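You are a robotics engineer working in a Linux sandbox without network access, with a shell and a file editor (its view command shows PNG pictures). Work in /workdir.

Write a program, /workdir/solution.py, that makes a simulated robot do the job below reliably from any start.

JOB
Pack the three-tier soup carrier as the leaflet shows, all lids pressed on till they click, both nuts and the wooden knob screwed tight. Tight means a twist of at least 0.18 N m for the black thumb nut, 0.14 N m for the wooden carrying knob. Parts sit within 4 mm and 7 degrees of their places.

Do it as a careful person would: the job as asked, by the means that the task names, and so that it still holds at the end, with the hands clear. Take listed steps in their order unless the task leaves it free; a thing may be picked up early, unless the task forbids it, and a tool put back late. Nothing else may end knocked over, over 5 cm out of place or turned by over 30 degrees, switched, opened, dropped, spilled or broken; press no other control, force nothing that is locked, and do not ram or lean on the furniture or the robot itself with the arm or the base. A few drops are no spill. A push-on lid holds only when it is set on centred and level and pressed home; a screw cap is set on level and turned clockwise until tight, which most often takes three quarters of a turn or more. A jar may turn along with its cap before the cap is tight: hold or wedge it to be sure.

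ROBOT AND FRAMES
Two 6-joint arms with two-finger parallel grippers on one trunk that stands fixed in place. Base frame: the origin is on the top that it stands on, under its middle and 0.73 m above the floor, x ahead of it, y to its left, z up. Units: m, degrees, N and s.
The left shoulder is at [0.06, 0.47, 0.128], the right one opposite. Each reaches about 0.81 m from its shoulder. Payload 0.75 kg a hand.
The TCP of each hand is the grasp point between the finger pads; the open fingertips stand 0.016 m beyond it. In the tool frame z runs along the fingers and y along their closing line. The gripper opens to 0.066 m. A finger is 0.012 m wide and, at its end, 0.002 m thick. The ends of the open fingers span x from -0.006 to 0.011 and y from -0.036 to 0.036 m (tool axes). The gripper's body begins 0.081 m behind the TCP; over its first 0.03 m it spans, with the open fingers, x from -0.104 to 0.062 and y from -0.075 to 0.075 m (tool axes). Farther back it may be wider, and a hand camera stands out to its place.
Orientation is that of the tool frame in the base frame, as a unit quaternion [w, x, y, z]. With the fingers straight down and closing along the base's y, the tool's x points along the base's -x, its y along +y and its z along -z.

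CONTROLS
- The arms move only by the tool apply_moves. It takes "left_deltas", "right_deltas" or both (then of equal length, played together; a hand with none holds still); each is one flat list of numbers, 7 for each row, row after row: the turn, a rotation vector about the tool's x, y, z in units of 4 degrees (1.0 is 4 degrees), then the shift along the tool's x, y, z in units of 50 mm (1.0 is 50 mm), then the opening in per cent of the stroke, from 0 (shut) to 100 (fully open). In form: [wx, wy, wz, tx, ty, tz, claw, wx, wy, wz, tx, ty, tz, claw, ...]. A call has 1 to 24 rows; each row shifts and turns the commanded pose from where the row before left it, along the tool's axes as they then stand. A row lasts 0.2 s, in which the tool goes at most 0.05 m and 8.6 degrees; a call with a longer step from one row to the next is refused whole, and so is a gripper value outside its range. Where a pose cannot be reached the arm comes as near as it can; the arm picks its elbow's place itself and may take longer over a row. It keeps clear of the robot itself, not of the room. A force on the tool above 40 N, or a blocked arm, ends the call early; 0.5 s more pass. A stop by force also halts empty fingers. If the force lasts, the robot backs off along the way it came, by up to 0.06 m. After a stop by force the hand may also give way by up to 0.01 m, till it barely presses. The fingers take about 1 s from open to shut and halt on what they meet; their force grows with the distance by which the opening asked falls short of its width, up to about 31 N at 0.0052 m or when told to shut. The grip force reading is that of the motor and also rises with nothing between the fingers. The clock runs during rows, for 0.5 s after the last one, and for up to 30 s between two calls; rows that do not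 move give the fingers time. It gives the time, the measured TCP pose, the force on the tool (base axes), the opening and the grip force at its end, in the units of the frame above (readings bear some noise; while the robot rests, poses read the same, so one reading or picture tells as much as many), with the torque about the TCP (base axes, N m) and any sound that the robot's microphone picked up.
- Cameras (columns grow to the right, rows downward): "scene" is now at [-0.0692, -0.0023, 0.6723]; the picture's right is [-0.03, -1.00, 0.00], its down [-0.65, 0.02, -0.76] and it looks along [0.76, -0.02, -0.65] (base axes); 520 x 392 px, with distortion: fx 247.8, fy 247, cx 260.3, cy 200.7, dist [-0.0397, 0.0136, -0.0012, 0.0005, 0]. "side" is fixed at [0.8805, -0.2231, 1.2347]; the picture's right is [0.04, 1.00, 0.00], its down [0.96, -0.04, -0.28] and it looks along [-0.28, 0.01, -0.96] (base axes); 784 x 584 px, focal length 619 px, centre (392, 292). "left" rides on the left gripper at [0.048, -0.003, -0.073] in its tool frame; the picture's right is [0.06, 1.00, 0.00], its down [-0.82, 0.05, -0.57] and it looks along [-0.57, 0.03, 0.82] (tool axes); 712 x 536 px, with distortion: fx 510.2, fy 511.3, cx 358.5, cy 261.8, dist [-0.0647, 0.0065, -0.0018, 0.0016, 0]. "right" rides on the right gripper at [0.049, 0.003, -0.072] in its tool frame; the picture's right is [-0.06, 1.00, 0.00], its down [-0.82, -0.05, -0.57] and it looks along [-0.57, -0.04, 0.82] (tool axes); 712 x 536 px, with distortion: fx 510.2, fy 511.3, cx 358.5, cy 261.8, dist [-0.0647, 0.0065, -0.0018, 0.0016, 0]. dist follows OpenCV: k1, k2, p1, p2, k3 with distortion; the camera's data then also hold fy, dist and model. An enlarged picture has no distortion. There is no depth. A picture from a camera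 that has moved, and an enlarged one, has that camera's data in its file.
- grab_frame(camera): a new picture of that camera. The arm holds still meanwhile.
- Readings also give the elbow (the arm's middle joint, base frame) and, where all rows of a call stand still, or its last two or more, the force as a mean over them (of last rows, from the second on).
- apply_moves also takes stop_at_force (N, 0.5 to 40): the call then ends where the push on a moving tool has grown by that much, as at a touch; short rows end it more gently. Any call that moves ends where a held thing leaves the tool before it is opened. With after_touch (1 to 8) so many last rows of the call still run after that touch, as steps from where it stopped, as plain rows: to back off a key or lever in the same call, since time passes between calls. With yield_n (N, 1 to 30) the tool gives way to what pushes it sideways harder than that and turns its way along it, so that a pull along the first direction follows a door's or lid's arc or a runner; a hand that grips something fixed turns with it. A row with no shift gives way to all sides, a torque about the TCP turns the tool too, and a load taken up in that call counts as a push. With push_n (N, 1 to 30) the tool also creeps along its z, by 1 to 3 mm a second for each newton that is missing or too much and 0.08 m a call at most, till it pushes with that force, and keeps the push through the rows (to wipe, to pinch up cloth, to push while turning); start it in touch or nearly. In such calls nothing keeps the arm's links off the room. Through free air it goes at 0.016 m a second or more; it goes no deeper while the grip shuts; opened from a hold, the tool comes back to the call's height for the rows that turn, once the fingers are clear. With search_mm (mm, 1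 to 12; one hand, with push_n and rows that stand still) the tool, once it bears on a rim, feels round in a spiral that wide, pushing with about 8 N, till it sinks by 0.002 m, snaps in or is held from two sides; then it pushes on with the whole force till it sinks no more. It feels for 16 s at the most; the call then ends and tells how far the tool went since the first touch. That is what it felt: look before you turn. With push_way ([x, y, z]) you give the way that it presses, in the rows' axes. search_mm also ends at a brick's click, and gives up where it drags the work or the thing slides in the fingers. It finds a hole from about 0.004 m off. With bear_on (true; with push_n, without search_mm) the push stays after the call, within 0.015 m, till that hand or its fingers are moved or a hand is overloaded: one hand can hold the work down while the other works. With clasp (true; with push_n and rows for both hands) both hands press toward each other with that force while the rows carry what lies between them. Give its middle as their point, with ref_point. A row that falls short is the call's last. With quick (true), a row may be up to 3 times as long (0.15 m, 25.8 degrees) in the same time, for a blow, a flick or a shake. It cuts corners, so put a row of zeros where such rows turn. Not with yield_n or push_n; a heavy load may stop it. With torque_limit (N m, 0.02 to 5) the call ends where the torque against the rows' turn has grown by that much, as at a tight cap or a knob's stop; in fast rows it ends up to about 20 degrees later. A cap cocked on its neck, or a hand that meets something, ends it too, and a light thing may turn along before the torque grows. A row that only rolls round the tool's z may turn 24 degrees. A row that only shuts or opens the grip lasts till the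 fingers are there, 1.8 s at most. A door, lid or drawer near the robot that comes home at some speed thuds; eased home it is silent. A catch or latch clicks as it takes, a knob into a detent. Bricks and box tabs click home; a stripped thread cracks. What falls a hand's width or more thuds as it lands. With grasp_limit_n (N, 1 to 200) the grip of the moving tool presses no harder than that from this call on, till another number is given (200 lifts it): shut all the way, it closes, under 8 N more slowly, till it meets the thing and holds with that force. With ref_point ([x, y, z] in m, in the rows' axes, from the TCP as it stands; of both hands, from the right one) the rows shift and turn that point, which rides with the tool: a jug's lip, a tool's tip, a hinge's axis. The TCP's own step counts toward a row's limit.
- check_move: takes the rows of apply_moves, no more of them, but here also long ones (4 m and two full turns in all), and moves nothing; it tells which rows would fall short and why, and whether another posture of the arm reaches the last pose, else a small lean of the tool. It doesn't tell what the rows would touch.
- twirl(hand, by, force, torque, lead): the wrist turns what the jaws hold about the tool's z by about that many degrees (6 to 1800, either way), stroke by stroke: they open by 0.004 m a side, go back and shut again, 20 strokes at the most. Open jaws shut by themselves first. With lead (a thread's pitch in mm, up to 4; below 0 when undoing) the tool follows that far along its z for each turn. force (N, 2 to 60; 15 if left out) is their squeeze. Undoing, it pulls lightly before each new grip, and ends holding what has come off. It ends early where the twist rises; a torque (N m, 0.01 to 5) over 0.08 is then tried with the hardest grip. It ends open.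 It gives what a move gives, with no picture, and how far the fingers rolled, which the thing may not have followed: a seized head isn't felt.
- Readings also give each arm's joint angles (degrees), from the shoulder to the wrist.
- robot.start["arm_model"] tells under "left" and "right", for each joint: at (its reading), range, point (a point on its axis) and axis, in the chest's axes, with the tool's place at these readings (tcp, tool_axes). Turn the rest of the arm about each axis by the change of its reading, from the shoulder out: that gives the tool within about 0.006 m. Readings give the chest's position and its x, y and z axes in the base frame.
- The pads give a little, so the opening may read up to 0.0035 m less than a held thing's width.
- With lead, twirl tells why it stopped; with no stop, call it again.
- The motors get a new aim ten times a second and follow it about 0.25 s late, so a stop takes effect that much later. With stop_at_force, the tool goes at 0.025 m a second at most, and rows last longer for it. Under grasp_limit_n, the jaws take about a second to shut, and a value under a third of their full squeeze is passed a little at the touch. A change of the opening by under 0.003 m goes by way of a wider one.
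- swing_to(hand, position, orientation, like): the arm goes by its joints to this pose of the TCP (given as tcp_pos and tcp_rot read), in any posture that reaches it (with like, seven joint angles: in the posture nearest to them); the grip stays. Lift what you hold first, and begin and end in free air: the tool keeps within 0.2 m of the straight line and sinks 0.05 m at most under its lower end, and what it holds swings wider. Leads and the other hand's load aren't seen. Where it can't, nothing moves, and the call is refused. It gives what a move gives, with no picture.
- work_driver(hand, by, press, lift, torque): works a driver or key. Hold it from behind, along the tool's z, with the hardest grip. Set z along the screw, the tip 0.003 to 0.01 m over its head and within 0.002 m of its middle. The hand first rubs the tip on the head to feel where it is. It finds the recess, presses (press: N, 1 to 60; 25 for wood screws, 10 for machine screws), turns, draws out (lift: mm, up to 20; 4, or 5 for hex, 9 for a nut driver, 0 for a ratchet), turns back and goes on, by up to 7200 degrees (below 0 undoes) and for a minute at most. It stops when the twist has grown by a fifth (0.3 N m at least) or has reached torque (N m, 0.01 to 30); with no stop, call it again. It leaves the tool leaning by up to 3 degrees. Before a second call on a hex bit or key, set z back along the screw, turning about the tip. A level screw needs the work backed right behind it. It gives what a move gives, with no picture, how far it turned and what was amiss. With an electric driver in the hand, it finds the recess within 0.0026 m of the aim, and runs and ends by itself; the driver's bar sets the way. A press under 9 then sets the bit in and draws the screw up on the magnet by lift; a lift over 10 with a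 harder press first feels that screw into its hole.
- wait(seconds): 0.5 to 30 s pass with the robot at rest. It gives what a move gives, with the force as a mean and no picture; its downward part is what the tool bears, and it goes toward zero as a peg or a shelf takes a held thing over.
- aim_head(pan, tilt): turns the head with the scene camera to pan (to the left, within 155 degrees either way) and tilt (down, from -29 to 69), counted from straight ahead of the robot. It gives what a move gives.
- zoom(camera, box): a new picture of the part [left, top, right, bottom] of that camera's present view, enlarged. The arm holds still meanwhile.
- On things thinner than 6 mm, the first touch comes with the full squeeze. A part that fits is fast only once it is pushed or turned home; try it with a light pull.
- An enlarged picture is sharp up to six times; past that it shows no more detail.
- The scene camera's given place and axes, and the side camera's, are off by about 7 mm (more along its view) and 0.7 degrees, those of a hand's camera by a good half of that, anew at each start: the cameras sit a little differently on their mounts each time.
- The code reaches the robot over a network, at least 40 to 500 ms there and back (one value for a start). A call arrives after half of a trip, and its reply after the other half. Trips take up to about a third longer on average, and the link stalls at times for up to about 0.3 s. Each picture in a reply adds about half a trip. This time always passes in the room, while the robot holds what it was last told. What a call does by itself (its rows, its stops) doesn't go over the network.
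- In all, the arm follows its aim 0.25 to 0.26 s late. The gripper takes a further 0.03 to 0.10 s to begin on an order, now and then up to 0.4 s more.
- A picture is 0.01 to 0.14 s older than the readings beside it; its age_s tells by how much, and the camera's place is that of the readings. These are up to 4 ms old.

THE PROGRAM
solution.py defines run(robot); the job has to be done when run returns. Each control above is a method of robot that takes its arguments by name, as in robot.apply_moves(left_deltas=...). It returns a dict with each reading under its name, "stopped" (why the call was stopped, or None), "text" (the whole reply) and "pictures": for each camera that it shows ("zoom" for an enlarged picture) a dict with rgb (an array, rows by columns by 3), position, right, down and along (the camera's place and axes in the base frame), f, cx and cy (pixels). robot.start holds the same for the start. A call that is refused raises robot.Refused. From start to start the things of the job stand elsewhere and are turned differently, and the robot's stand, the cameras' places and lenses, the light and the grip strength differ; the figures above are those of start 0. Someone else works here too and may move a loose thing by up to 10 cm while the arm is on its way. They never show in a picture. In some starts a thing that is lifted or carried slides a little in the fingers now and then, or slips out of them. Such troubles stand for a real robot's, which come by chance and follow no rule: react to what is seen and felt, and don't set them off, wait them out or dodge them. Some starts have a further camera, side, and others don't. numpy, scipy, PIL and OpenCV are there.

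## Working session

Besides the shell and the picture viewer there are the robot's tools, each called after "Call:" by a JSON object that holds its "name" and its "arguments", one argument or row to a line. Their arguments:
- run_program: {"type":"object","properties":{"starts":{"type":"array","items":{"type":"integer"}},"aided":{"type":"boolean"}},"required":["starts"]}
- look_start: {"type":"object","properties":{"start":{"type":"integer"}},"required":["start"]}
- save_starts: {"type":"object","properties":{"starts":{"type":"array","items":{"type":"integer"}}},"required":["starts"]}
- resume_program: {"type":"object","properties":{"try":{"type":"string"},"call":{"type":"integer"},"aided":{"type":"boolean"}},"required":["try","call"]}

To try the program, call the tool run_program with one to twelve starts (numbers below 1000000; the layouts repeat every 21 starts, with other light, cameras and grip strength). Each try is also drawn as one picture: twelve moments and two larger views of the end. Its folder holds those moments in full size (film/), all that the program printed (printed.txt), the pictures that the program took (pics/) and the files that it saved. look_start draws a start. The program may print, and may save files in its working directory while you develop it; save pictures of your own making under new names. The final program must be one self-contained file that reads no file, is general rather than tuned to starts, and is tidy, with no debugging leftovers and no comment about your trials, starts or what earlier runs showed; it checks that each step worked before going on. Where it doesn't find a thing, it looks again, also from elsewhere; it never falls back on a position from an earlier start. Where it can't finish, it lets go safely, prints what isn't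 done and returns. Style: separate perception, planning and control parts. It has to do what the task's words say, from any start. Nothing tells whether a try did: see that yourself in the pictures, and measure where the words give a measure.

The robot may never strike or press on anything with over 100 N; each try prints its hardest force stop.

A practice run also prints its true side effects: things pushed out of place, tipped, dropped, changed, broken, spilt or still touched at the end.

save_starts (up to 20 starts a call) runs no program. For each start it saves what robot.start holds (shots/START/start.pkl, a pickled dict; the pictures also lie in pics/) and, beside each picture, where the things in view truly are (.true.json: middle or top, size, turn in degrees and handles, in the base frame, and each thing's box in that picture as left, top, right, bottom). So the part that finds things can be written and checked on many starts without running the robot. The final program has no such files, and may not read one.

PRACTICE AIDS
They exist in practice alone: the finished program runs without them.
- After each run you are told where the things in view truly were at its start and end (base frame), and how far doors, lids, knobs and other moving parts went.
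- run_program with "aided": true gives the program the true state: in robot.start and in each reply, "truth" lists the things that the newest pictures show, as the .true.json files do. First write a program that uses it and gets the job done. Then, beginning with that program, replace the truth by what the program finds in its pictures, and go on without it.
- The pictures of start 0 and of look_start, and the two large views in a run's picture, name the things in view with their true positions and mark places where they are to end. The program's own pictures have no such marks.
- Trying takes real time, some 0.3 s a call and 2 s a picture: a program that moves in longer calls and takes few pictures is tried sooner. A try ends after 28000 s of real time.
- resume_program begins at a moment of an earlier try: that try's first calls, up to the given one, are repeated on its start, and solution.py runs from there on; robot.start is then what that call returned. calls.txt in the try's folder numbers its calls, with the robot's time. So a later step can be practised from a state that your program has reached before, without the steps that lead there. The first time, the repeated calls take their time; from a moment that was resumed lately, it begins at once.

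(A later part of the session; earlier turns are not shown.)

Call:
{"name": "run_program", "arguments": {
  "starts": [82,64,65,80,98,73,69,46,51,50,53,58]
}}

```text
start 82: the program ran to its end; ended at 2092 s after 1412 calls; force stops 0; side effects: none; picture: runs/039_start82/film.png
truly, at the start (base frame, m): carrier frame middle [0.46, 0.0, 0.093], turned 90.0 degrees; blue tin middle [0.36, -0.44, 0.034], turned -60.0 degrees; green tin middle [0.626, -0.416, 0.034], turned 47.0 degrees; red soup tin middle [0.338, 0.388, 0.034], turned 137.0 degrees; mini roll middle [0.218, -0.256, 0.015], turned -109.0 degrees; mini roll middle [0.394, -0.292, 0.024], turned -26.0 degrees; mini roll middle [0.476, -0.129, 0.024], turned 145.0 degrees; mini roll middle [0.589, -0.098, 0.015], turned 104.0 degrees; chutney pot middle [0.661, -0.071, 0.015], turned 42.0 degrees; oil phial middle [0.326, -0.085, 0.019], turned -30.0 degrees; chutney pot middle [0.568, -0.165, 0.024], turned -30.0 degrees; oil phial middle [0.641, 0.214, 0.028], turned -58.0 degrees; carrier yoke middle [0.415, 0.155, 0.026], turned -180.0 degrees; carrier spoon middle [0.491, 0.23, 0.083], turned 90.0 degrees; chutney lid middle [0.648, -0.207, 0.016], turned -152.0 degrees; chutney lid middle [0.627, 0.074, 0.008], turned -103.0 degrees
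truly, at the end (base frame, m): carrier frame middle [0.375, -0.041, 0.093], turned 151.0 degrees; blue tin middle [0.374, -0.041, 0.033], turned 151.0 degrees; green tin middle [0.375, -0.041, 0.079], turned 151.0 degrees; red soup tin middle [0.376, -0.042, 0.125], turned 150.0 degrees; mini roll middle [0.341, -0.051, 0.027], turned -63.0 degrees; mini roll middle [0.363, -0.007, 0.027], turned -129.0 degrees; mini roll middle [0.385, -0.072, 0.027], turned -32.0 degrees; mini roll middle [0.406, -0.03, 0.027], turned 74.0 degrees; chutney pot middle [0.4, -0.056, 0.072], turned 44.0 degrees; oil phial middle [0.357, -0.075, 0.077], turned -15.0 degrees; chutney pot middle [0.351, -0.029, 0.072], turned 91.0 degrees; oil phial middle [0.394, -0.008, 0.077], turned -149.0 degrees; carrier yoke middle [0.374, -0.041, 0.179], turned 151.0 degrees; carrier spoon middle [0.408, 0.021, 0.082], turned 151.0 degrees; chutney lid middle [0.351, -0.029, 0.082], turned 27.0 degrees; chutney lid middle [0.4, -0.056, 0.082], turned -100.0 degrees
finished

start 64: the program ran to its end; ended at 1859 s after 1193 calls; force stops 0; side effects: none; picture: runs/039_start64/film.png
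truly, at the start (base frame, m): carrier frame middle [0.457, -0.067, 0.093], turned 88.0 degrees; blue tin middle [0.358, -0.437, 0.034], turned 163.0 degrees; green tin middle [0.561, -0.42, 0.034], turned 90.0 degrees; red soup tin middle [0.316, 0.367, 0.034], turned -119.0 degrees; mini roll middle [0.233, -0.304, 0.015], turned 171.0 degrees; mini roll middle [0.433, -0.231, 0.024], turned 28.0 degrees; mini roll middle [0.456, -0.316, 0.024], turned 93.0 degrees; mini roll middle [0.584, -0.096, 0.015], turned 2.0 degrees; chutney pot middle [0.661, -0.388, 0.02], turned -6.0 degrees; oil phial middle [0.589, 0.029, 0.019], turned -104.0 degrees; chutney pot middle [0.653, -0.071, 0.015], turned 102.0 degrees; oil phial middle [0.44, 0.32, 0.028], turned 115.0 degrees; carrier yoke middle [0.415, 0.105, 0.026], turned -180.0 degrees; carrier spoon middle [0.491, 0.18, 0.083], turned 90.0 degrees; chutney lid middle [0.568, -0.29, 0.017], turned 95.0 degrees; chutney lid middle [0.659, -0.147, 0.008], turned 1.0 degrees
truly, at the end (base frame, m): carrier frame middle [0.391, -0.095, 0.093], turned 119.0 degrees; blue tin middle [0.389, -0.096, 0.033], turned -61.0 degrees; green tin middle [0.389, -0.096, 0.079], turned 119.0 degrees; red soup tin middle [0.39, -0.096, 0.125], turned -61.0 degrees; mini roll middle [0.356, -0.088, 0.027], turned 170.0 degrees; mini roll middle [0.38, -0.13, 0.027], turned 128.0 degrees; mini roll middle [0.399, -0.065, 0.027], turned -60.0 degrees; mini roll middle [0.422, -0.106, 0.027], turned -62.0 degrees; chutney pot middle [0.376, -0.073, 0.072], turned 93.0 degrees; oil phial middle [0.424, -0.076, 0.077], turned -104.0 degrees; chutney pot middle [0.402, -0.121, 0.072], turned 86.0 degrees; oil phial middle [0.356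, -0.114, 0.077], turned 86.0 degrees; carrier yoke middle [0.391, -0.096, 0.179], turned 119.0 degrees; carrier spoon middle [0.439, -0.033, 0.009], turned 66.0 degrees; chutney lid middle [0.376, -0.073, 0.083], turned -165.0 degrees; chutney lid middle [0.402, -0.121, 0.083], turned -74.0 degrees
('too many')
                                       ^^^^^^^^^^^^^^^^^^^^^^^^^^
KeyError: 'too many'

start 65: the program ran to its end; ended at 1152 s after 774 calls; force stops 0; side effects: none; picture: runs/039_start65/film.png
truly, at the start (base frame, m): carrier frame middle [0.42, -0.007, 0.093], turned -165.0 degrees; blue tin middle [0.37, -0.437, 0.034], turned -88.0 degrees; green tin middle [0.604, -0.408, 0.034], turned -60.0 degrees; red soup tin middle [0.321, 0.367, 0.034], turned 57.0 degrees; mini roll middle [0.237, -0.258, 0.015], turned 40.0 degrees; mini roll middle [0.389, -0.315, 0.024], turned -89.0 degrees; mini roll middle [0.529, -0.247, 0.024], turned 54.0 degrees; mini roll middle [0.459, -0.251, 0.024], turned 125.0 degrees; chutney pot middle [0.613, -0.228, 0.024], turned -132.0 degrees; oil phial middle [0.619, 0.19, 0.028], turned -131.0 degrees; chutney pot middle [0.441, -0.158, 0.024], turned -178.0 degrees; oil phial middle [0.509, 0.393, 0.028], turned 168.0 degrees; carrier yoke middle [0.415, 0.155, 0.026], turned -180.0 degrees; carrier spoon middle [0.491, 0.23, 0.083], turned 90.0 degrees; chutney lid middle [0.583, 0.058, 0.008], turned -91.0 degrees; chutney lid middle [0.63, -0.07, 0.008], turned -169.0 degrees
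truly, at the end (base frame, m): carrier frame middle [0.383, -0.043, 0.093], turned 141.0 degrees; blue tin middle [0.384, -0.043, 0.033], turned 141.0 degrees; green tin middle [0.384, -0.043, 0.079], turned -39.0 degrees; red soup tin middle [0.384, -0.044, 0.125], turned 141.0 degrees; mini roll middle [0.352, -0.046, 0.027], turned 58.0 degrees; mini roll middle [0.383, -0.01, 0.027], turned 174.0 degrees; mini roll middle [0.419, -0.04, 0.027], turned 37.0 degrees; mini roll middle [0.388, -0.077, 0.027], turned -112.0 degrees; chutney pot middle [0.406, -0.062, 0.072], turned 159.0 degrees; oil phial middle [0.407, -0.014, 0.077], turned 130.0 degrees; chutney pot middle [0.362, -0.027, 0.072], turned -177.0 degrees; oil phial middle [0.359, -0.074, 0.077], turned 52.0 degrees; carrier yoke middle [0.383, -0.043, 0.179], turned 141.0 degrees; carrier spoon middle [0.491, 0.23, 0.083], turned 90.0 degrees; chutney lid middle [0.362, -0.027, 0.083], turned -75.0 degrees; chutney lid middle [0.406, -0.062, 0.083], turned 166.0 degrees
('too many')
                                       ^^^^^^^^^^^^^^^^^^^^^^^^^^
KeyError: 'too many'

start 80: the program ran to its end; ended at 2039 s after 1257 calls; force stops 0; side effects: none; picture: runs/039_start80/film.png
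truly, at the start (base frame, m): carrier frame middle [0.46, 0.05, 0.093], turned 90.0 degrees; blue tin middle [0.359, -0.303, 0.034], turned 80.0 degrees; green tin middle [0.589, -0.329, 0.034], turned 8.0 degrees; red soup tin middle [0.29, 0.411, 0.032], turned 15.0 degrees; mini roll middle [0.43, -0.104, 0.024], turned 70.0 degrees; mini roll middle [0.331, 0.056, 0.015], turned -34.0 degrees; mini roll middle [0.667, -0.11, 0.015], turned -58.0 degrees; mini roll middle [0.516, -0.081, 0.024], turned -159.0 degrees; chutney pot middle [0.359, -0.165, 0.024], turned -15.0 degrees; oil phial middle [0.518, 0.327, 0.028], turned 127.0 degrees; chutney pot middle [0.609, 0.087, 0.015], turned -106.0 degrees; oil phial middle [0.673, 0.32, 0.019], turned -90.0 degrees; carrier yoke middle [0.411, 0.219, 0.026], turned -178.0 degrees; carrier spoon middle [0.485, 0.296, 0.083], turned 92.0 degrees; chutney lid middle [0.634, -0.015, 0.008], turned -59.0 degrees; chutney lid middle [0.607, -0.188, 0.017], turned 62.0 degrees
truly, at the end (base frame, m): carrier frame middle [0.359, 0.097, 0.093], turned 59.0 degrees; blue tin middle [0.359, 0.097, 0.033], turned 58.0 degrees; green tin middle [0.359, 0.098, 0.079], turned 58.0 degrees; red soup tin middle [0.359, 0.099, 0.125], turned 58.0 degrees; mini roll middle [0.324, 0.09, 0.027], turned -105.0 degrees; mini roll middle [0.366, 0.061, 0.027], turned 26.0 degrees; mini roll middle [0.35, 0.13, 0.027], turned 164.0 degrees; mini roll middle [0.391, 0.105, 0.027], turned -118.0 degrees; chutney pot middle [0.344, 0.075, 0.072], turned -152.0 degrees; oil phial middle [0.393, 0.077, 0.077], turned -114.0 degrees; chutney pot middle [0.372, 0.123, 0.072], turned -33.0 degrees; oil phial middle [0.326, 0.118,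 0.077], turned -107.0 degrees; carrier yoke middle [0.358, 0.098, 0.179], turned -121.0 degrees; carrier spoon middle [0.419, 0.06, 0.082], turned 58.0 degrees; chutney lid middle [0.372, 0.123, 0.082], turned 60.0 degrees; chutney lid middle [0.344, 0.075, 0.082], turned 61.0 degrees
finished

start 98: the program ran to its end; ended at 2179 s after 1274 calls; force stops 0; side effects: none; picture: runs/039_start98/film.png
truly, at the start (base frame, m): carrier frame middle [0.46, 0.05, 0.093], turned 90.0 degrees; blue tin middle [0.395, -0.31, 0.034], turned 90.0 degrees; green tin middle [0.615, -0.296, 0.034], turned 90.0 degrees; red soup tin middle [0.448, 0.473, 0.034], turned -87.0 degrees; mini roll middle [0.191, -0.207, 0.015], turned 72.0 degrees; mini roll middle [0.435, -0.146, 0.024], turned -167.0 degrees; mini roll middle [0.329, -0.003, 0.015], turned 48.0 degrees; mini roll middle [0.282, -0.254, 0.015], turned -55.0 degrees; chutney pot middle [0.512, -0.088, 0.024], turned -43.0 degrees; oil phial middle [0.318, 0.33, 0.028], turned 158.0 degrees; chutney pot middle [0.624, -0.041, 0.015], turned 26.0 degrees; oil phial middle [0.613, 0.118, 0.019], turned 157.0 degrees; carrier yoke middle [0.415, 0.205, 0.026], turned -180.0 degrees; carrier spoon middle [0.491, 0.28, 0.083], turned 90.0 degrees; chutney lid middle [0.526, -0.157, 0.017], turned -1.0 degrees; chutney lid middle [0.609, 0.047, 0.008], turned 132.0 degrees
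truly, at the end (base frame, m): carrier frame middle [0.367, 0.084, 0.093], turned 59.0 degrees; blue tin middle [0.366, 0.083, 0.033], turned -121.0 degrees; green tin middle [0.366, 0.082, 0.079], turned -121.0 degrees; red soup tin middle [0.367, 0.083, 0.125], turned 59.0 degrees; mini roll middle [0.375, 0.051, 0.027], turned -70.0 degrees; mini roll middle [0.359, 0.118, 0.027], turned 118.0 degrees; mini roll middle [0.397, 0.091, 0.027], turned 17.0 degrees; mini roll middle [0.332, 0.077, 0.027], turned -86.0 degrees; chutney pot middle [0.351, 0.06, 0.072], turned -59.0 degrees; oil phial middle [0.4, 0.062, 0.077], turned -84.0 degrees; chutney pot middle [0.38, 0.107, 0.072], turned 177.0 degrees; oil phial middle [0.334, 0.102, 0.077], turned 125.0 degrees; carrier yoke middle [0.367, 0.084, 0.179], turned -122.0 degrees; carrier spoon middle [0.433, 0.044, 0.081], turned 59.0 degrees; chutney lid middle [0.351, 0.06, 0.083], turned 11.0 degrees; chutney lid middle [0.38, 0.107, 0.083], turned -80.0 degrees
('too many')
                                       ^^^^^^^^^^^^^^^^^^^^^^^^^^
KeyError: 'too many'

start 73: the program ran to its end; ended at 2169 s after 1474 calls; force stops 0; side effects: carrier nut is still touched; carrier nut does not stay where it was left; picture: runs/039_start73/film.png
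truly, at the start (base frame, m): carrier frame middle [0.519, -0.05, 0.093], turned -5.0 degrees; blue tin middle [0.447, -0.468, 0.034], turned 41.0 degrees; green tin middle [0.65, -0.496, 0.034], turned 177.0 degrees; red soup tin middle [0.391, 0.34, 0.034], turned -100.0 degrees; mini roll middle [0.391, -0.211, 0.024], turned 166.0 degrees; mini roll middle [0.383, -0.027, 0.015], turned 36.0 degrees; mini roll middle [0.467, -0.208, 0.024], turned 176.0 degrees; mini roll middle [0.247, -0.32, 0.015], turned 23.0 degrees; chutney pot middle [0.581, -0.289, 0.024], turned -27.0 degrees; oil phial middle [0.367, -0.093, 0.019], turned 141.0 degrees; chutney pot middle [0.705, -0.321, 0.021], turned 75.0 degrees; oil phial middle [0.373, 0.213, 0.028], turned 84.0 degrees; carrier yoke middle [0.465, 0.105, 0.026], turned -180.0 degrees; carrier spoon middle [0.541, 0.18, 0.083], turned 90.0 degrees; chutney lid middle [0.677, -0.009, 0.008], turned 106.0 degrees; chutney lid middle [0.676, -0.248, 0.017], turned 143.0 degrees
truly, at the end (base frame, m): carrier frame middle [0.437, -0.039, 0.098], turned -18.0 degrees; blue tin middle [0.44, -0.038, 0.038], turned -18.0 degrees; green tin middle [0.437, -0.039, 0.084], turned 162.0 degrees; red soup tin middle [0.434, -0.039, 0.13], turned -18.0 degrees; mini roll middle [0.458, -0.072, 0.033], turned 95.0 degrees; mini roll middle [0.425, -0.007, 0.031], turned -164.0 degrees; mini roll middle [0.47, -0.022, 0.034], turned 67.0 degrees; mini roll middle [0.41, -0.053, 0.03], turned -83.0 degrees; chutney pot middle [0.411, -0.031, 0.076], turned 105.0 degrees; oil phial middle [0.448, -0.002, 0.082], turned 166.0 degrees; chutney pot middle [0.463, -0.049, 0.079], turned 42.0 degrees; oil phial middle [0.425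, -0.076, 0.081], turned 3.0 degrees; carrier yoke middle [0.432, -0.038, 0.183], turned 162.0 degrees; carrier spoon middle [0.541, 0.18, 0.083], turned 90.0 degrees; chutney lid middle [0.463, -0.049, 0.089], turned 89.0 degrees; chutney lid middle [0.41, -0.031, 0.086], turned -85.0 degrees
('too many')
                                       ^^^^^^^^^^^^^^^^^^^^^^^^^^
KeyError: 'too many'

start 69: the program ran to its end; ended at 2624 s after 1499 calls; force stops 0; side effects: none; picture: runs/039_start69/film.png
truly, at the start (base frame, m): carrier frame middle [0.415, -0.015, 0.093], turned -4.0 degrees; blue tin middle [0.342, -0.394, 0.034], turned -128.0 degrees; green tin middle [0.557, -0.437, 0.034], turned -171.0 degrees; red soup tin middle [0.38, 0.437, 0.034], turned -175.0 degrees; mini roll middle [0.672, -0.154, 0.015], turned 122.0 degrees; mini roll middle [0.567, -0.007, 0.015], turned -84.0 degrees; mini roll middle [0.633, -0.042, 0.015], turned -127.0 degrees; mini roll middle [0.414, -0.154, 0.024], turned 90.0 degrees; chutney pot middle [0.575, 0.068, 0.015], turned -32.0 degrees; oil phial middle [0.608, 0.474, 0.028], turned 8.0 degrees; chutney pot middle [0.653, -0.32, 0.019], turned 92.0 degrees; oil phial middle [0.331, 0.275, 0.028], turned 88.0 degrees; carrier yoke middle [0.41, 0.175, 0.026], turned -179.0 degrees; carrier spoon middle [0.485, 0.251, 0.083], turned 91.0 degrees; chutney lid middle [0.431, -0.22, 0.017], turned -109.0 degrees; chutney lid middle [0.53, -0.183, 0.017], turned -165.0 degrees
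truly, at the end (base frame, m): carrier frame middle [0.385, -0.034, 0.093], turned -31.0 degrees; blue tin middle [0.384, -0.034, 0.033], turned 148.0 degrees; green tin middle [0.384, -0.034, 0.079], turned -32.0 degrees; red soup tin middle [0.384, -0.034, 0.125], turned -32.0 degrees; mini roll middle [0.392, -0.07, 0.027], turned -32.0 degrees; mini roll middle [0.378, 0.0, 0.027], turned -107.0 degrees; mini roll middle [0.419, -0.026, 0.027], turned 115.0 degrees; mini roll middle [0.35, -0.04, 0.027], turned 147.0 degrees; chutney pot middle [0.407, -0.05, 0.072], turned -33.0 degrees; oil phial middle [0.405, 0.0, 0.077], turned -41.0 degrees; chutney pot middle [0.36, -0.021, 0.072], turned -149.0 degrees; oil phial middle [0.365, -0.067, 0.077], turned 119.0 degrees; carrier yoke middle [0.385, -0.033, 0.179], turned 149.0 degrees; carrier spoon middle [0.345, -0.102, 0.082], turned 149.0 degrees; chutney lid middle [0.36, -0.021, 0.082], turned 10.0 degrees; chutney lid middle [0.407, -0.05, 0.082], turned 133.0 degrees
finished

start 46: the program ran to its end; ended at 1909 s after 1299 calls; force stops 0; side effects: none; picture: runs/039_start46/film.png
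truly, at the start (base frame, m): carrier frame middle [0.531, -0.066, 0.093], turned -84.0 degrees; blue tin middle [0.326, -0.458, 0.034], turned -29.0 degrees; green tin middle [0.612, -0.442, 0.034], turned 72.0 degrees; red soup tin middle [0.354, 0.353, 0.034], turned -44.0 degrees; mini roll middle [0.373, -0.283, 0.024], turned 86.0 degrees; mini roll middle [0.461, -0.332, 0.024], turned -9.0 degrees; mini roll middle [0.386, -0.013, 0.015], turned -6.0 degrees; mini roll middle [0.356, -0.088, 0.015], turned -16.0 degrees; chutney pot middle [0.526, -0.294, 0.024], turned 86.0 degrees; oil phial middle [0.673, 0.391, 0.019], turned -164.0 degrees; chutney pot middle [0.53, -0.227, 0.024], turned 86.0 degrees; oil phial middle [0.548, 0.27, 0.028], turned 137.0 degrees; carrier yoke middle [0.415, 0.105, 0.026], turned 180.0 degrees; carrier spoon middle [0.492, 0.18, 0.083], turned 90.0 degrees; chutney lid middle [0.382, -0.22, 0.017], turned -18.0 degrees; chutney lid middle [0.615, -0.232, 0.017], turned 86.0 degrees
truly, at the end (base frame, m): carrier frame middle [0.379, -0.095, 0.093], turned -53.0 degrees; blue tin middle [0.38, -0.096, 0.033], turned 127.0 degrees; green tin middle [0.38, -0.096, 0.079], turned 126.0 degrees; red soup tin middle [0.379, -0.096, 0.125], turned -54.0 degrees; mini roll middle [0.346, -0.09, 0.027], turned 35.0 degrees; mini roll middle [0.375, -0.129, 0.027], turned 59.0 degrees; mini roll middle [0.415, -0.101, 0.027], turned 123.0 degrees; mini roll middle [0.385, -0.061, 0.027], turned -144.0 degrees; chutney pot middle [0.363, -0.074, 0.072], turned 168.0 degrees; oil phial middle [0.412, -0.073, 0.077], turned 97.0 degrees; chutney pot middle [0.396, -0.119, 0.072], turned 2.0 degrees; oil phial middle [0.349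, -0.119, 0.077], turned 128.0 degrees; carrier yoke middle [0.38, -0.096, 0.179], turned 127.0 degrees; carrier spoon middle [0.318, -0.142, 0.082], turned 127.0 degrees; chutney lid middle [0.363, -0.074, 0.083], turned 4.0 degrees; chutney lid middle [0.396, -0.119, 0.083], turned 2.0 degrees
finished

start 51: the program ran to its end; ended at 1394 s after 655 calls; force stops 0; side effects: none; picture: runs/039_start51/film.png
truly, at the start (base frame, m): carrier frame middle [0.52, 0.012, 0.093], turned 90.0 degrees; blue tin middle [0.348, -0.362, 0.032], turned 156.0 degrees; green tin middle [0.655, -0.427, 0.034], turned -178.0 degrees; red soup tin middle [0.377, 0.387, 0.034], turned 83.0 degrees; mini roll middle [0.402, -0.221, 0.024], turned 90.0 degrees; mini roll middle [0.383, -0.026, 0.015], turned 169.0 degrees; mini roll middle [0.476, -0.237, 0.024], turned 95.0 degrees; mini roll middle [0.679, -0.036, 0.015], turned -129.0 degrees; chutney pot middle [0.507, -0.437, 0.024], turned 49.0 degrees; oil phial middle [0.686, 0.032, 0.019], turned 146.0 degrees; chutney pot middle [0.549, -0.179, 0.024], turned -65.0 degrees; oil phial middle [0.505, 0.218, 0.028], turned 95.0 degrees; carrier yoke middle [0.465, 0.155, 0.026], turned 180.0 degrees; carrier spoon middle [0.542, 0.23, 0.083], turned 90.0 degrees; chutney lid middle [0.702, -0.287, 0.015], turned 165.0 degrees; chutney lid middle [0.482, -0.136, 0.017], turned -176.0 degrees
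truly, at the end (base frame, m): carrier frame middle [0.42, -0.035, 0.093], turned 146.0 degrees; blue tin middle [0.42, -0.033, 0.033], turned -35.0 degrees; green tin middle [0.655, -0.427, 0.034], turned -178.0 degrees; red soup tin middle [0.377, 0.387, 0.034], turned 83.0 degrees; mini roll middle [0.386, -0.039, 0.027], turned -129.0 degrees; mini roll middle [0.427, -0.07, 0.027], turned 71.0 degrees; mini roll middle [0.411, 0.0, 0.027], turned 179.0 degrees; mini roll middle [0.543, -0.295, 0.024], turned 174.0 degrees; chutney pot middle [0.507, -0.437, 0.024], turned 49.0 degrees; oil phial middle [0.686, 0.032, 0.019], turned 146.0 degrees; chutney pot middle [0.549, -0.179, 0.024], turned -66.0 degrees; oil phial middle [0.505, 0.218, 0.028], turned 95.0 degrees; carrier yoke middle [0.465, 0.155, 0.026], turned 180.0 degrees; carrier spoon middle [0.542, 0.23, 0.083], turned 90.0 degrees; chutney lid middle [0.702, -0.287, 0.015], turned 165.0 degrees; chutney lid middle [0.482, -0.136, 0.017], turned -176.0 degrees
('too many')
                                       ^^^^^^^^^^^^^^^^^^^^^^^^^^
KeyError: 'too many'

start 50: the program ran to its end; ended at 2152 s after 1352 calls; force stops 0; side effects: none; picture: runs/039_start50/film.png
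truly, at the start (base frame, m): carrier frame middle [0.51, -0.05, 0.093], turned 90.0 degrees; blue tin middle [0.405, -0.498, 0.034], turned 87.0 degrees; green tin middle [0.63, -0.427, 0.034], turned 17.0 degrees; red soup tin middle [0.394, 0.317, 0.034], turned 75.0 degrees; mini roll middle [0.452, -0.366, 0.024], turned -123.0 degrees; mini roll middle [0.402, -0.205, 0.024], turned 90.0 degrees; mini roll middle [0.247, -0.339, 0.015], turned -119.0 degrees; mini roll middle [0.66, -0.081, 0.015], turned -49.0 degrees; chutney pot middle [0.379, -0.127, 0.015], turned 41.0 degrees; oil phial middle [0.693, 0.211, 0.028], turned 171.0 degrees; chutney pot middle [0.594, -0.24, 0.024], turned -128.0 degrees; oil phial middle [0.719, 0.25, 0.01], turned -95.0 degrees; carrier yoke middle [0.475, 0.105, 0.026], turned 157.0 degrees; carrier spoon middle [0.541, 0.18, 0.083], turned 90.0 degrees; chutney lid middle [0.491, -0.21, 0.017], turned -2.0 degrees; chutney lid middle [0.655, -0.157, 0.013], turned -177.0 degrees
truly, at the end (base frame, m): carrier frame middle [0.395, -0.084, 0.093], turned 145.0 degrees; blue tin middle [0.395, -0.085, 0.033], turned -35.0 degrees; green tin middle [0.395, -0.086, 0.079], turned 145.0 degrees; red soup tin middle [0.395, -0.086, 0.125], turned 145.0 degrees; mini roll middle [0.387, -0.053, 0.027], turned 141.0 degrees; mini roll middle [0.401, -0.12, 0.027], turned -113.0 degrees; mini roll middle [0.361, -0.092, 0.027], turned -66.0 degrees; mini roll middle [0.428, -0.078, 0.027], turned 174.0 degrees; chutney pot middle [0.372, -0.07, 0.072], turned 140.0 degrees; oil phial middle [0.374, -0.117, 0.077], turned 167.0 degrees; chutney pot middle [0.417, -0.103, 0.072], turned 166.0 degrees; oil phial middle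 [0.418, -0.053, 0.077], turned 6.0 degrees; carrier yoke middle [0.394, -0.085, 0.179], turned 146.0 degrees; carrier spoon middle [0.434, -0.027, 0.082], turned 145.0 degrees; chutney lid middle [0.372, -0.07, 0.083], turned 98.0 degrees; chutney lid middle [0.417, -0.103, 0.083], turned 59.0 degrees
finished

start 53: the program ran to its end; ended at 1881 s after 1262 calls; force stops 0; side effects: carrier spoon is still touched; picture: runs/039_start53/film.png
truly, at the start (base frame, m): carrier frame middle [0.51, 0.05, 0.093], turned 90.0 degrees; blue tin middle [0.45, -0.336, 0.034], turned 90.0 degrees; green tin middle [0.674, -0.387, 0.034], turned 93.0 degrees; red soup tin middle [0.396, 0.463, 0.034], turned 4.0 degrees; mini roll middle [0.379, 0.015, 0.015], turned 42.0 degrees; mini roll middle [0.392, -0.131, 0.024], turned -129.0 degrees; mini roll middle [0.254, -0.179, 0.015], turned 150.0 degrees; mini roll middle [0.48, -0.131, 0.024], turned 90.0 degrees; chutney pot middle [0.561, -0.198, 0.024], turned 90.0 degrees; oil phial middle [0.585, 0.194, 0.028], turned 74.0 degrees; chutney pot middle [0.561, -0.13, 0.024], turned 90.0 degrees; oil phial middle [0.345, 0.253, 0.01], turned 88.0 degrees; carrier yoke middle [0.465, 0.205, 0.026], turned -180.0 degrees; carrier spoon middle [0.541, 0.28, 0.083], turned 90.0 degrees; chutney lid middle [0.641, -0.16, 0.017], turned 74.0 degrees; chutney lid middle [0.488, -0.204, 0.017], turned 32.0 degrees
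truly, at the end (base frame, m): carrier frame middle [0.428, -0.013, 0.093], turned 90.0 degrees; blue tin middle [0.427, -0.013, 0.033], turned 91.0 degrees; green tin middle [0.427, -0.013, 0.079], turned 90.0 degrees; red soup tin middle [0.427, -0.014, 0.125], turned -90.0 degrees; mini roll middle [0.451, 0.01, 0.027], turned -4.0 degrees; mini roll middle [0.406, -0.038, 0.027], turned 156.0 degrees; mini roll middle [0.402, 0.012, 0.027], turned -101.0 degrees; mini roll middle [0.452, -0.038, 0.027], turned -19.0 degrees; chutney pot middle [0.427, 0.015, 0.072], turned 135.0 degrees; oil phial middle [0.465, -0.013, 0.077], turned -121.0 degrees; chutney pot middle [0.426, -0.041, 0.072], turned -32.0 degrees; oil phial middle [0.389, -0.014, 0.077], turned 70.0 degrees; carrier yoke middle [0.428, -0.013, 0.179], turned 90.0 degrees; carrier spoon middle [0.545, 0.288, 0.126], turned 93.0 degrees; chutney lid middle [0.426, -0.041, 0.082], turned 29.0 degrees; chutney lid middle [0.427, 0.015, 0.082], turned 106.0 degrees
('too many')
                                       ^^^^^^^^^^^^^^^^^^^^^^^^^^
KeyError: 'too many'

start 58: the program ran to its end; ended at 1766 s after 1137 calls; force stops 0; side effects: none; picture: runs/039_start58/film.png
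truly, at the start (base frame, m): carrier frame middle [0.413, -0.012, 0.093], turned 92.0 degrees; blue tin middle [0.381, -0.438, 0.034], turned 106.0 degrees; green tin middle [0.589, -0.391, 0.034], turned 168.0 degrees; red soup tin middle [0.409, 0.387, 0.034], turned 102.0 degrees; mini roll middle [0.428, -0.299, 0.024], turned 168.0 degrees; mini roll middle [0.417, -0.218, 0.024], turned 128.0 degrees; mini roll middle [0.273, -0.272, 0.015], turned 1.0 degrees; mini roll middle [0.517, -0.261, 0.024], turned 98.0 degrees; chutney pot middle [0.618, 0.054, 0.015], turned 151.0 degrees; oil phial middle [0.294, 0.326, 0.019], turned 35.0 degrees; chutney pot middle [0.347, -0.152, 0.024], turned -122.0 degrees; oil phial middle [0.321, 0.222, 0.028], turned -3.0 degrees; carrier yoke middle [0.391, 0.153, 0.025], turned -22.0 degrees; carrier spoon middle [0.496, 0.233, 0.083], turned 90.0 degrees; chutney lid middle [0.59, -0.223, 0.017], turned 90.0 degrees; chutney lid middle [0.588, -0.033, 0.008], turned 94.0 degrees
truly, at the end (base frame, m): carrier frame middle [0.357, -0.037, 0.093], turned 149.0 degrees; blue tin middle [0.357, -0.037, 0.033], turned -31.0 degrees; green tin middle [0.357, -0.037, 0.079], turned 149.0 degrees; red soup tin middle [0.357, -0.037, 0.125], turned 148.0 degrees; mini roll middle [0.349, -0.004, 0.027], turned 75.0 degrees; mini roll middle [0.367, -0.069, 0.027], turned -127.0 degrees; mini roll middle [0.324, -0.045, 0.027], turned -17.0 degrees; mini roll middle [0.39, -0.031, 0.027], turned -8.0 degrees; chutney pot middle [0.38, -0.053, 0.072], turned 60.0 degrees; oil phial middle [0.336, -0.07, 0.077], turned 4.0 degrees; chutney pot middle [0.333, -0.023, 0.072], turned -48.0 degrees; oil phial middle [0.377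, -0.004, 0.077], turned -3.0 degrees; carrier yoke middle [0.357, -0.038, 0.179], turned -31.0 degrees; carrier spoon middle [0.504, 0.213, 0.012], turned -82.0 degrees; chutney lid middle [0.333, -0.023, 0.083], turned -151.0 degrees; chutney lid middle [0.38, -0.053, 0.083], turned 33.0 degrees
('too many')
                                       ^^^^^^^^^^^^^^^^^^^^^^^^^^
KeyError: 'too many'
```

```bash
cd /workdir && wc -l src/*.py && for s in 64 65 98 73 51 53 58; do echo "=== $s"; grep -E "UNABLE|stopped|FIND|FOUND|INJECT|thud|missing|REFUSED" runs/039_start$s/log.txt | grep -v torque | cut -c1-170 | tail -25; done
```

```text
   318 src/a_geometry.py
   112 src/b_kinematics.py
   128 src/c_parts.py
   356 src/d_vision.py
   216 src/e_belief.py
   329 src/f_world.py
   186 src/g_paths.py
   559 src/h_grips.py
   210 src/i_control.py
   163 src/j_looking.py
   391 src/k_skills.py
   137 src/l_job.py
  3105 total
=== 64
53 122s missing []
703 1041s TEXT apply_moves ['stopped in row 8 (left hand): the held thing left the tool; the commanded pose is now the measured one']
703 1041s UNABLE stopped in row 8 (left hand): the held thing left the tool; the commanded pose is now the measured one ['insert', 'travel', 'follow', 'play_through']
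705 1043s FIND steel lid [611.7 271.1 0.0]
708 1048s FOUND steel lid [607.9 375.5 9.1] tilt 0
1095 1636s INJECT spoon [508.4 44.4 55.1]
1097 1639s UNABLE injected slip ['f', 'fill', 'bring', 'insert']
1098 1640s FIND spoon [507.5 46.1 0.0]
1101 1643s FOUND spoon [499.3 45.0 2.5] tilt 89
1109 1664s UNABLE the fingers missed the spoon ['fill', 'bring', 'f', 'take']
1113 1675s UNABLE the spoon is not where it was ['f', 'take', 'inspect', 'check_standing']
1116 1680s FIND spoon [429.0 24.5 0.0]
1119 1684s FOUND spoon [566.0 -96.0 2.2] tilt 90
1122 1692s UNABLE the spoon is not where it was ['f', 'take', 'inspect', 'check_standing']
1126 1701s FIND spoon [499.4 -64.7 0.0]
1134 1723s FOUND spoon [565.6 -95.8 2.2] tilt 90
1137 1735s UNABLE the spoon is not where it was ['f', 'take', 'inspect', 'check_standing']
1141 1744s FIND spoon [499.1 -64.4 0.0]
1193 1859s UNABLE the spoon is nowhere to be seen ['recover', 'f', 'find_again', 'seek']
=== 65
54 129s missing []
352 578s INJECT pot [364.8 -24.3 91.5]
354 581s UNABLE injected slip ['f', 'fill', 'bring', 'insert']
355 585s FIND pot [365.4 -24.0 0.0]
358 589s FOUND pot [364.3 -23.4 57.3] tilt 1
764 1134s INJECT nut [327.1 5.8 202.5]
766 1137s UNABLE injected slip ['f', 'fill', 'bring', 'insert']
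767 1138s FIND nut [326.8 5.3 0.0]
774 1152s FOUND nut [266.7 -155.0 15.4] tilt 93
774 1152s UNABLE no hand can take the nut ['f', 'fill', 'bring', 'plan_move']
774 1152s UNABLE no hand can take the nut ['f', 'fill', 'bring', 'plan_move']
774 1152s UNABLE no hand can take the nut ['f', 'fill', 'bring', 'plan_move']
774 1152s UNABLE no hand can take the nut ['f', 'fill', 'bring', 'plan_move']
774 1152s UNABLE no hand can take the nut ['f', 'fill', 'bring', 'plan_move']
=== 98
54 136s missing []
94 242s UNABLE the right hand is held up ['move_frame', 'carry', 'follow', 'expect']
99 248s UNABLE the frame is not where it was ['move_frame', 'carry', 'inspect', 'check_standing']
103 256s FIND frame [463.0 45.7 0.0]
106 260s FOUND frame [380.2 79.5 -0.0] tilt 0
294 611s UNABLE the roll is not where it was ['f', 'take', 'inspect', 'check_standing']
297 614s FIND roll [514.5 14.5 0.0]
300 618s FOUND roll [561.2 92.6 -0.0] tilt 0
1274 2179s UNABLE no hand can take the spoon ['f', 'fill', 'bring', 'plan_move']
1274 2179s UNABLE no hand can take the spoon ['f', 'fill', 'bring', 'plan_move']
1274 2179s UNABLE no hand can take the spoon ['f', 'fill', 'bring', 'plan_move']
1274 2179s UNABLE no hand can take the spoon ['f', 'fill', 'bring', 'plan_move']
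1274 2179s UNABLE no hand can take the spoon ['f', 'fill', 'bring', 'plan_move']
1274 2179s UNABLE no hand can take the spoon ['f', 'fill', 'bring', 'plan_move']
=== 73
53 130s missing []
214 450s UNABLE the roll is not in the hand as it should be ['bring', 'f', 'take', 'check_held']
215 451s FIND roll [368.0 -25.0 0.0]
219 459s FOUND roll [377.0 -23.5 9.0] tilt 0
297 594s UNABLE the roll is not in the hand as it should be ['bring', 'f', 'take', 'check_held']
298 595s FIND roll [412.5 -55.3 0.0]
302 604s FOUND roll [413.3 -52.6 11.9] tilt 5
1209 1828s TEXT apply_moves ['stopped in row 8 (right hand): the held thing left the tool; the commanded pose is now the measured one']
1262 1893s UNABLE the right hand is held up ['take', 'lift', 'follow', 'expect']
1280 1919s UNABLE the right hand is held up ['take', 'lift', 'follow', 'expect']
1291 1936s UNABLE the frame is not where it was ['f', 'take', 'inspect', 'check_standing']
1379 2047s TEXT apply_moves ['stopped in row 8 (right hand): the held thing left the tool; the commanded pose is now the measured one']
1439 2123s TEXT apply_moves ['stopped in row 8 (right hand): the held thing left the tool; the commanded pose is now the measured one']
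1449 2136s UNABLE the fingers missed the nut ['fill', 'screw', 'f', 'stroke']
1453 2145s UNABLE the frame is not where it was ['f', 'take', 'inspect', 'check_standing']
1474 2169s UNABLE the right hand is held up ['take', 'lift', 'follow', 'expect']
=== 51
54 152s missing []
243 562s TEXT swing_to ['stopped (right hand): the held thing left the tool; the commanded pose is now the measured one']
252 574s TEXT swing_to ['stopped (right hand): the held thing left the tool; the commanded pose is now the measured one']
273 628s UNABLE the roll is not in the hand as it should be ['bring', 'f', 'take', 'check_held']
274 630s FIND roll [434.0 -74.8 0.0]
326 800s UNABLE the roll is nowhere to be seen ['recover', 'f', 'find_again', 'seek']
390 937s UNABLE the roll is not in the hand as it should be ['grope', 'f', 'pass_gate', 'check_held']
579 1179s UNABLE the right hand is held up ['pass_gate', 'f', 'settle', 'expect']
593 1212s UNABLE the roll is not where it was ['put_down', 'leave', 'inspect', 'check_standing']
596 1216s FIND roll [551.3 -288.2 0.0]
645 1348s FOUND roll [430.5 -71.2 12.0] tilt 6
655 1394s UNABLE the roll is not in the hand as it should be ['bring', 'f', 'take', 'check_held']
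=== 53
53 125s missing []
399 629s UNABLE the right hand is held up ['insert', 'f', 'settle', 'expect']
1156 1747s TEXT apply_moves ['stopped in row 9 (left hand): the held thing left the tool; the commanded pose is now the measured one']
1156 1747s UNABLE stopped in row 9 (left hand): the held thing left the tool; the commanded pose is now the measured one ['take', 'lift', 'follow', 'play_through']
1158 1749s FIND spoon [538.5 275.5 0.0]
1161 1754s FOUND spoon [544.3 274.4 8.8] tilt 3
1191 1790s UNABLE the left hand is held up ['insert', 'f', 'settle', 'expect']
1213 1817s UNABLE the left hand is held up ['insert', 'f', 'settle', 'expect']
1230 1839s UNABLE the spoon is not in the hand as it should be ['grope', 'f', 'pass_gate', 'check_held']
1246 1859s UNABLE the spoon is not in the hand as it should be ['grope', 'f', 'pass_gate', 'check_held']
1262 1880s UNABLE the spoon is not in the hand as it should be ['grope', 'f', 'pass_gate', 'check_held']
=== 58
54 131s missing []
1049 1634s UNABLE the spoon is not in the hand as it should be ['grope', 'f', 'pass_gate', 'check_held']
1099 1703s UNABLE the fingers missed the spoon ['fill', 'bring', 'f', 'take']
1109 1718s UNABLE the fingers missed the spoon ['fill', 'bring', 'f', 'take']
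1118 1732s UNABLE the fingers missed the spoon ['fill', 'bring', 'f', 'take']
1129 1748s UNABLE the fingers missed the spoon ['fill', 'bring', 'f', 'take']
1137 1766s UNABLE the fingers missed the spoon ['fill', 'bring', 'f', 'take']
```

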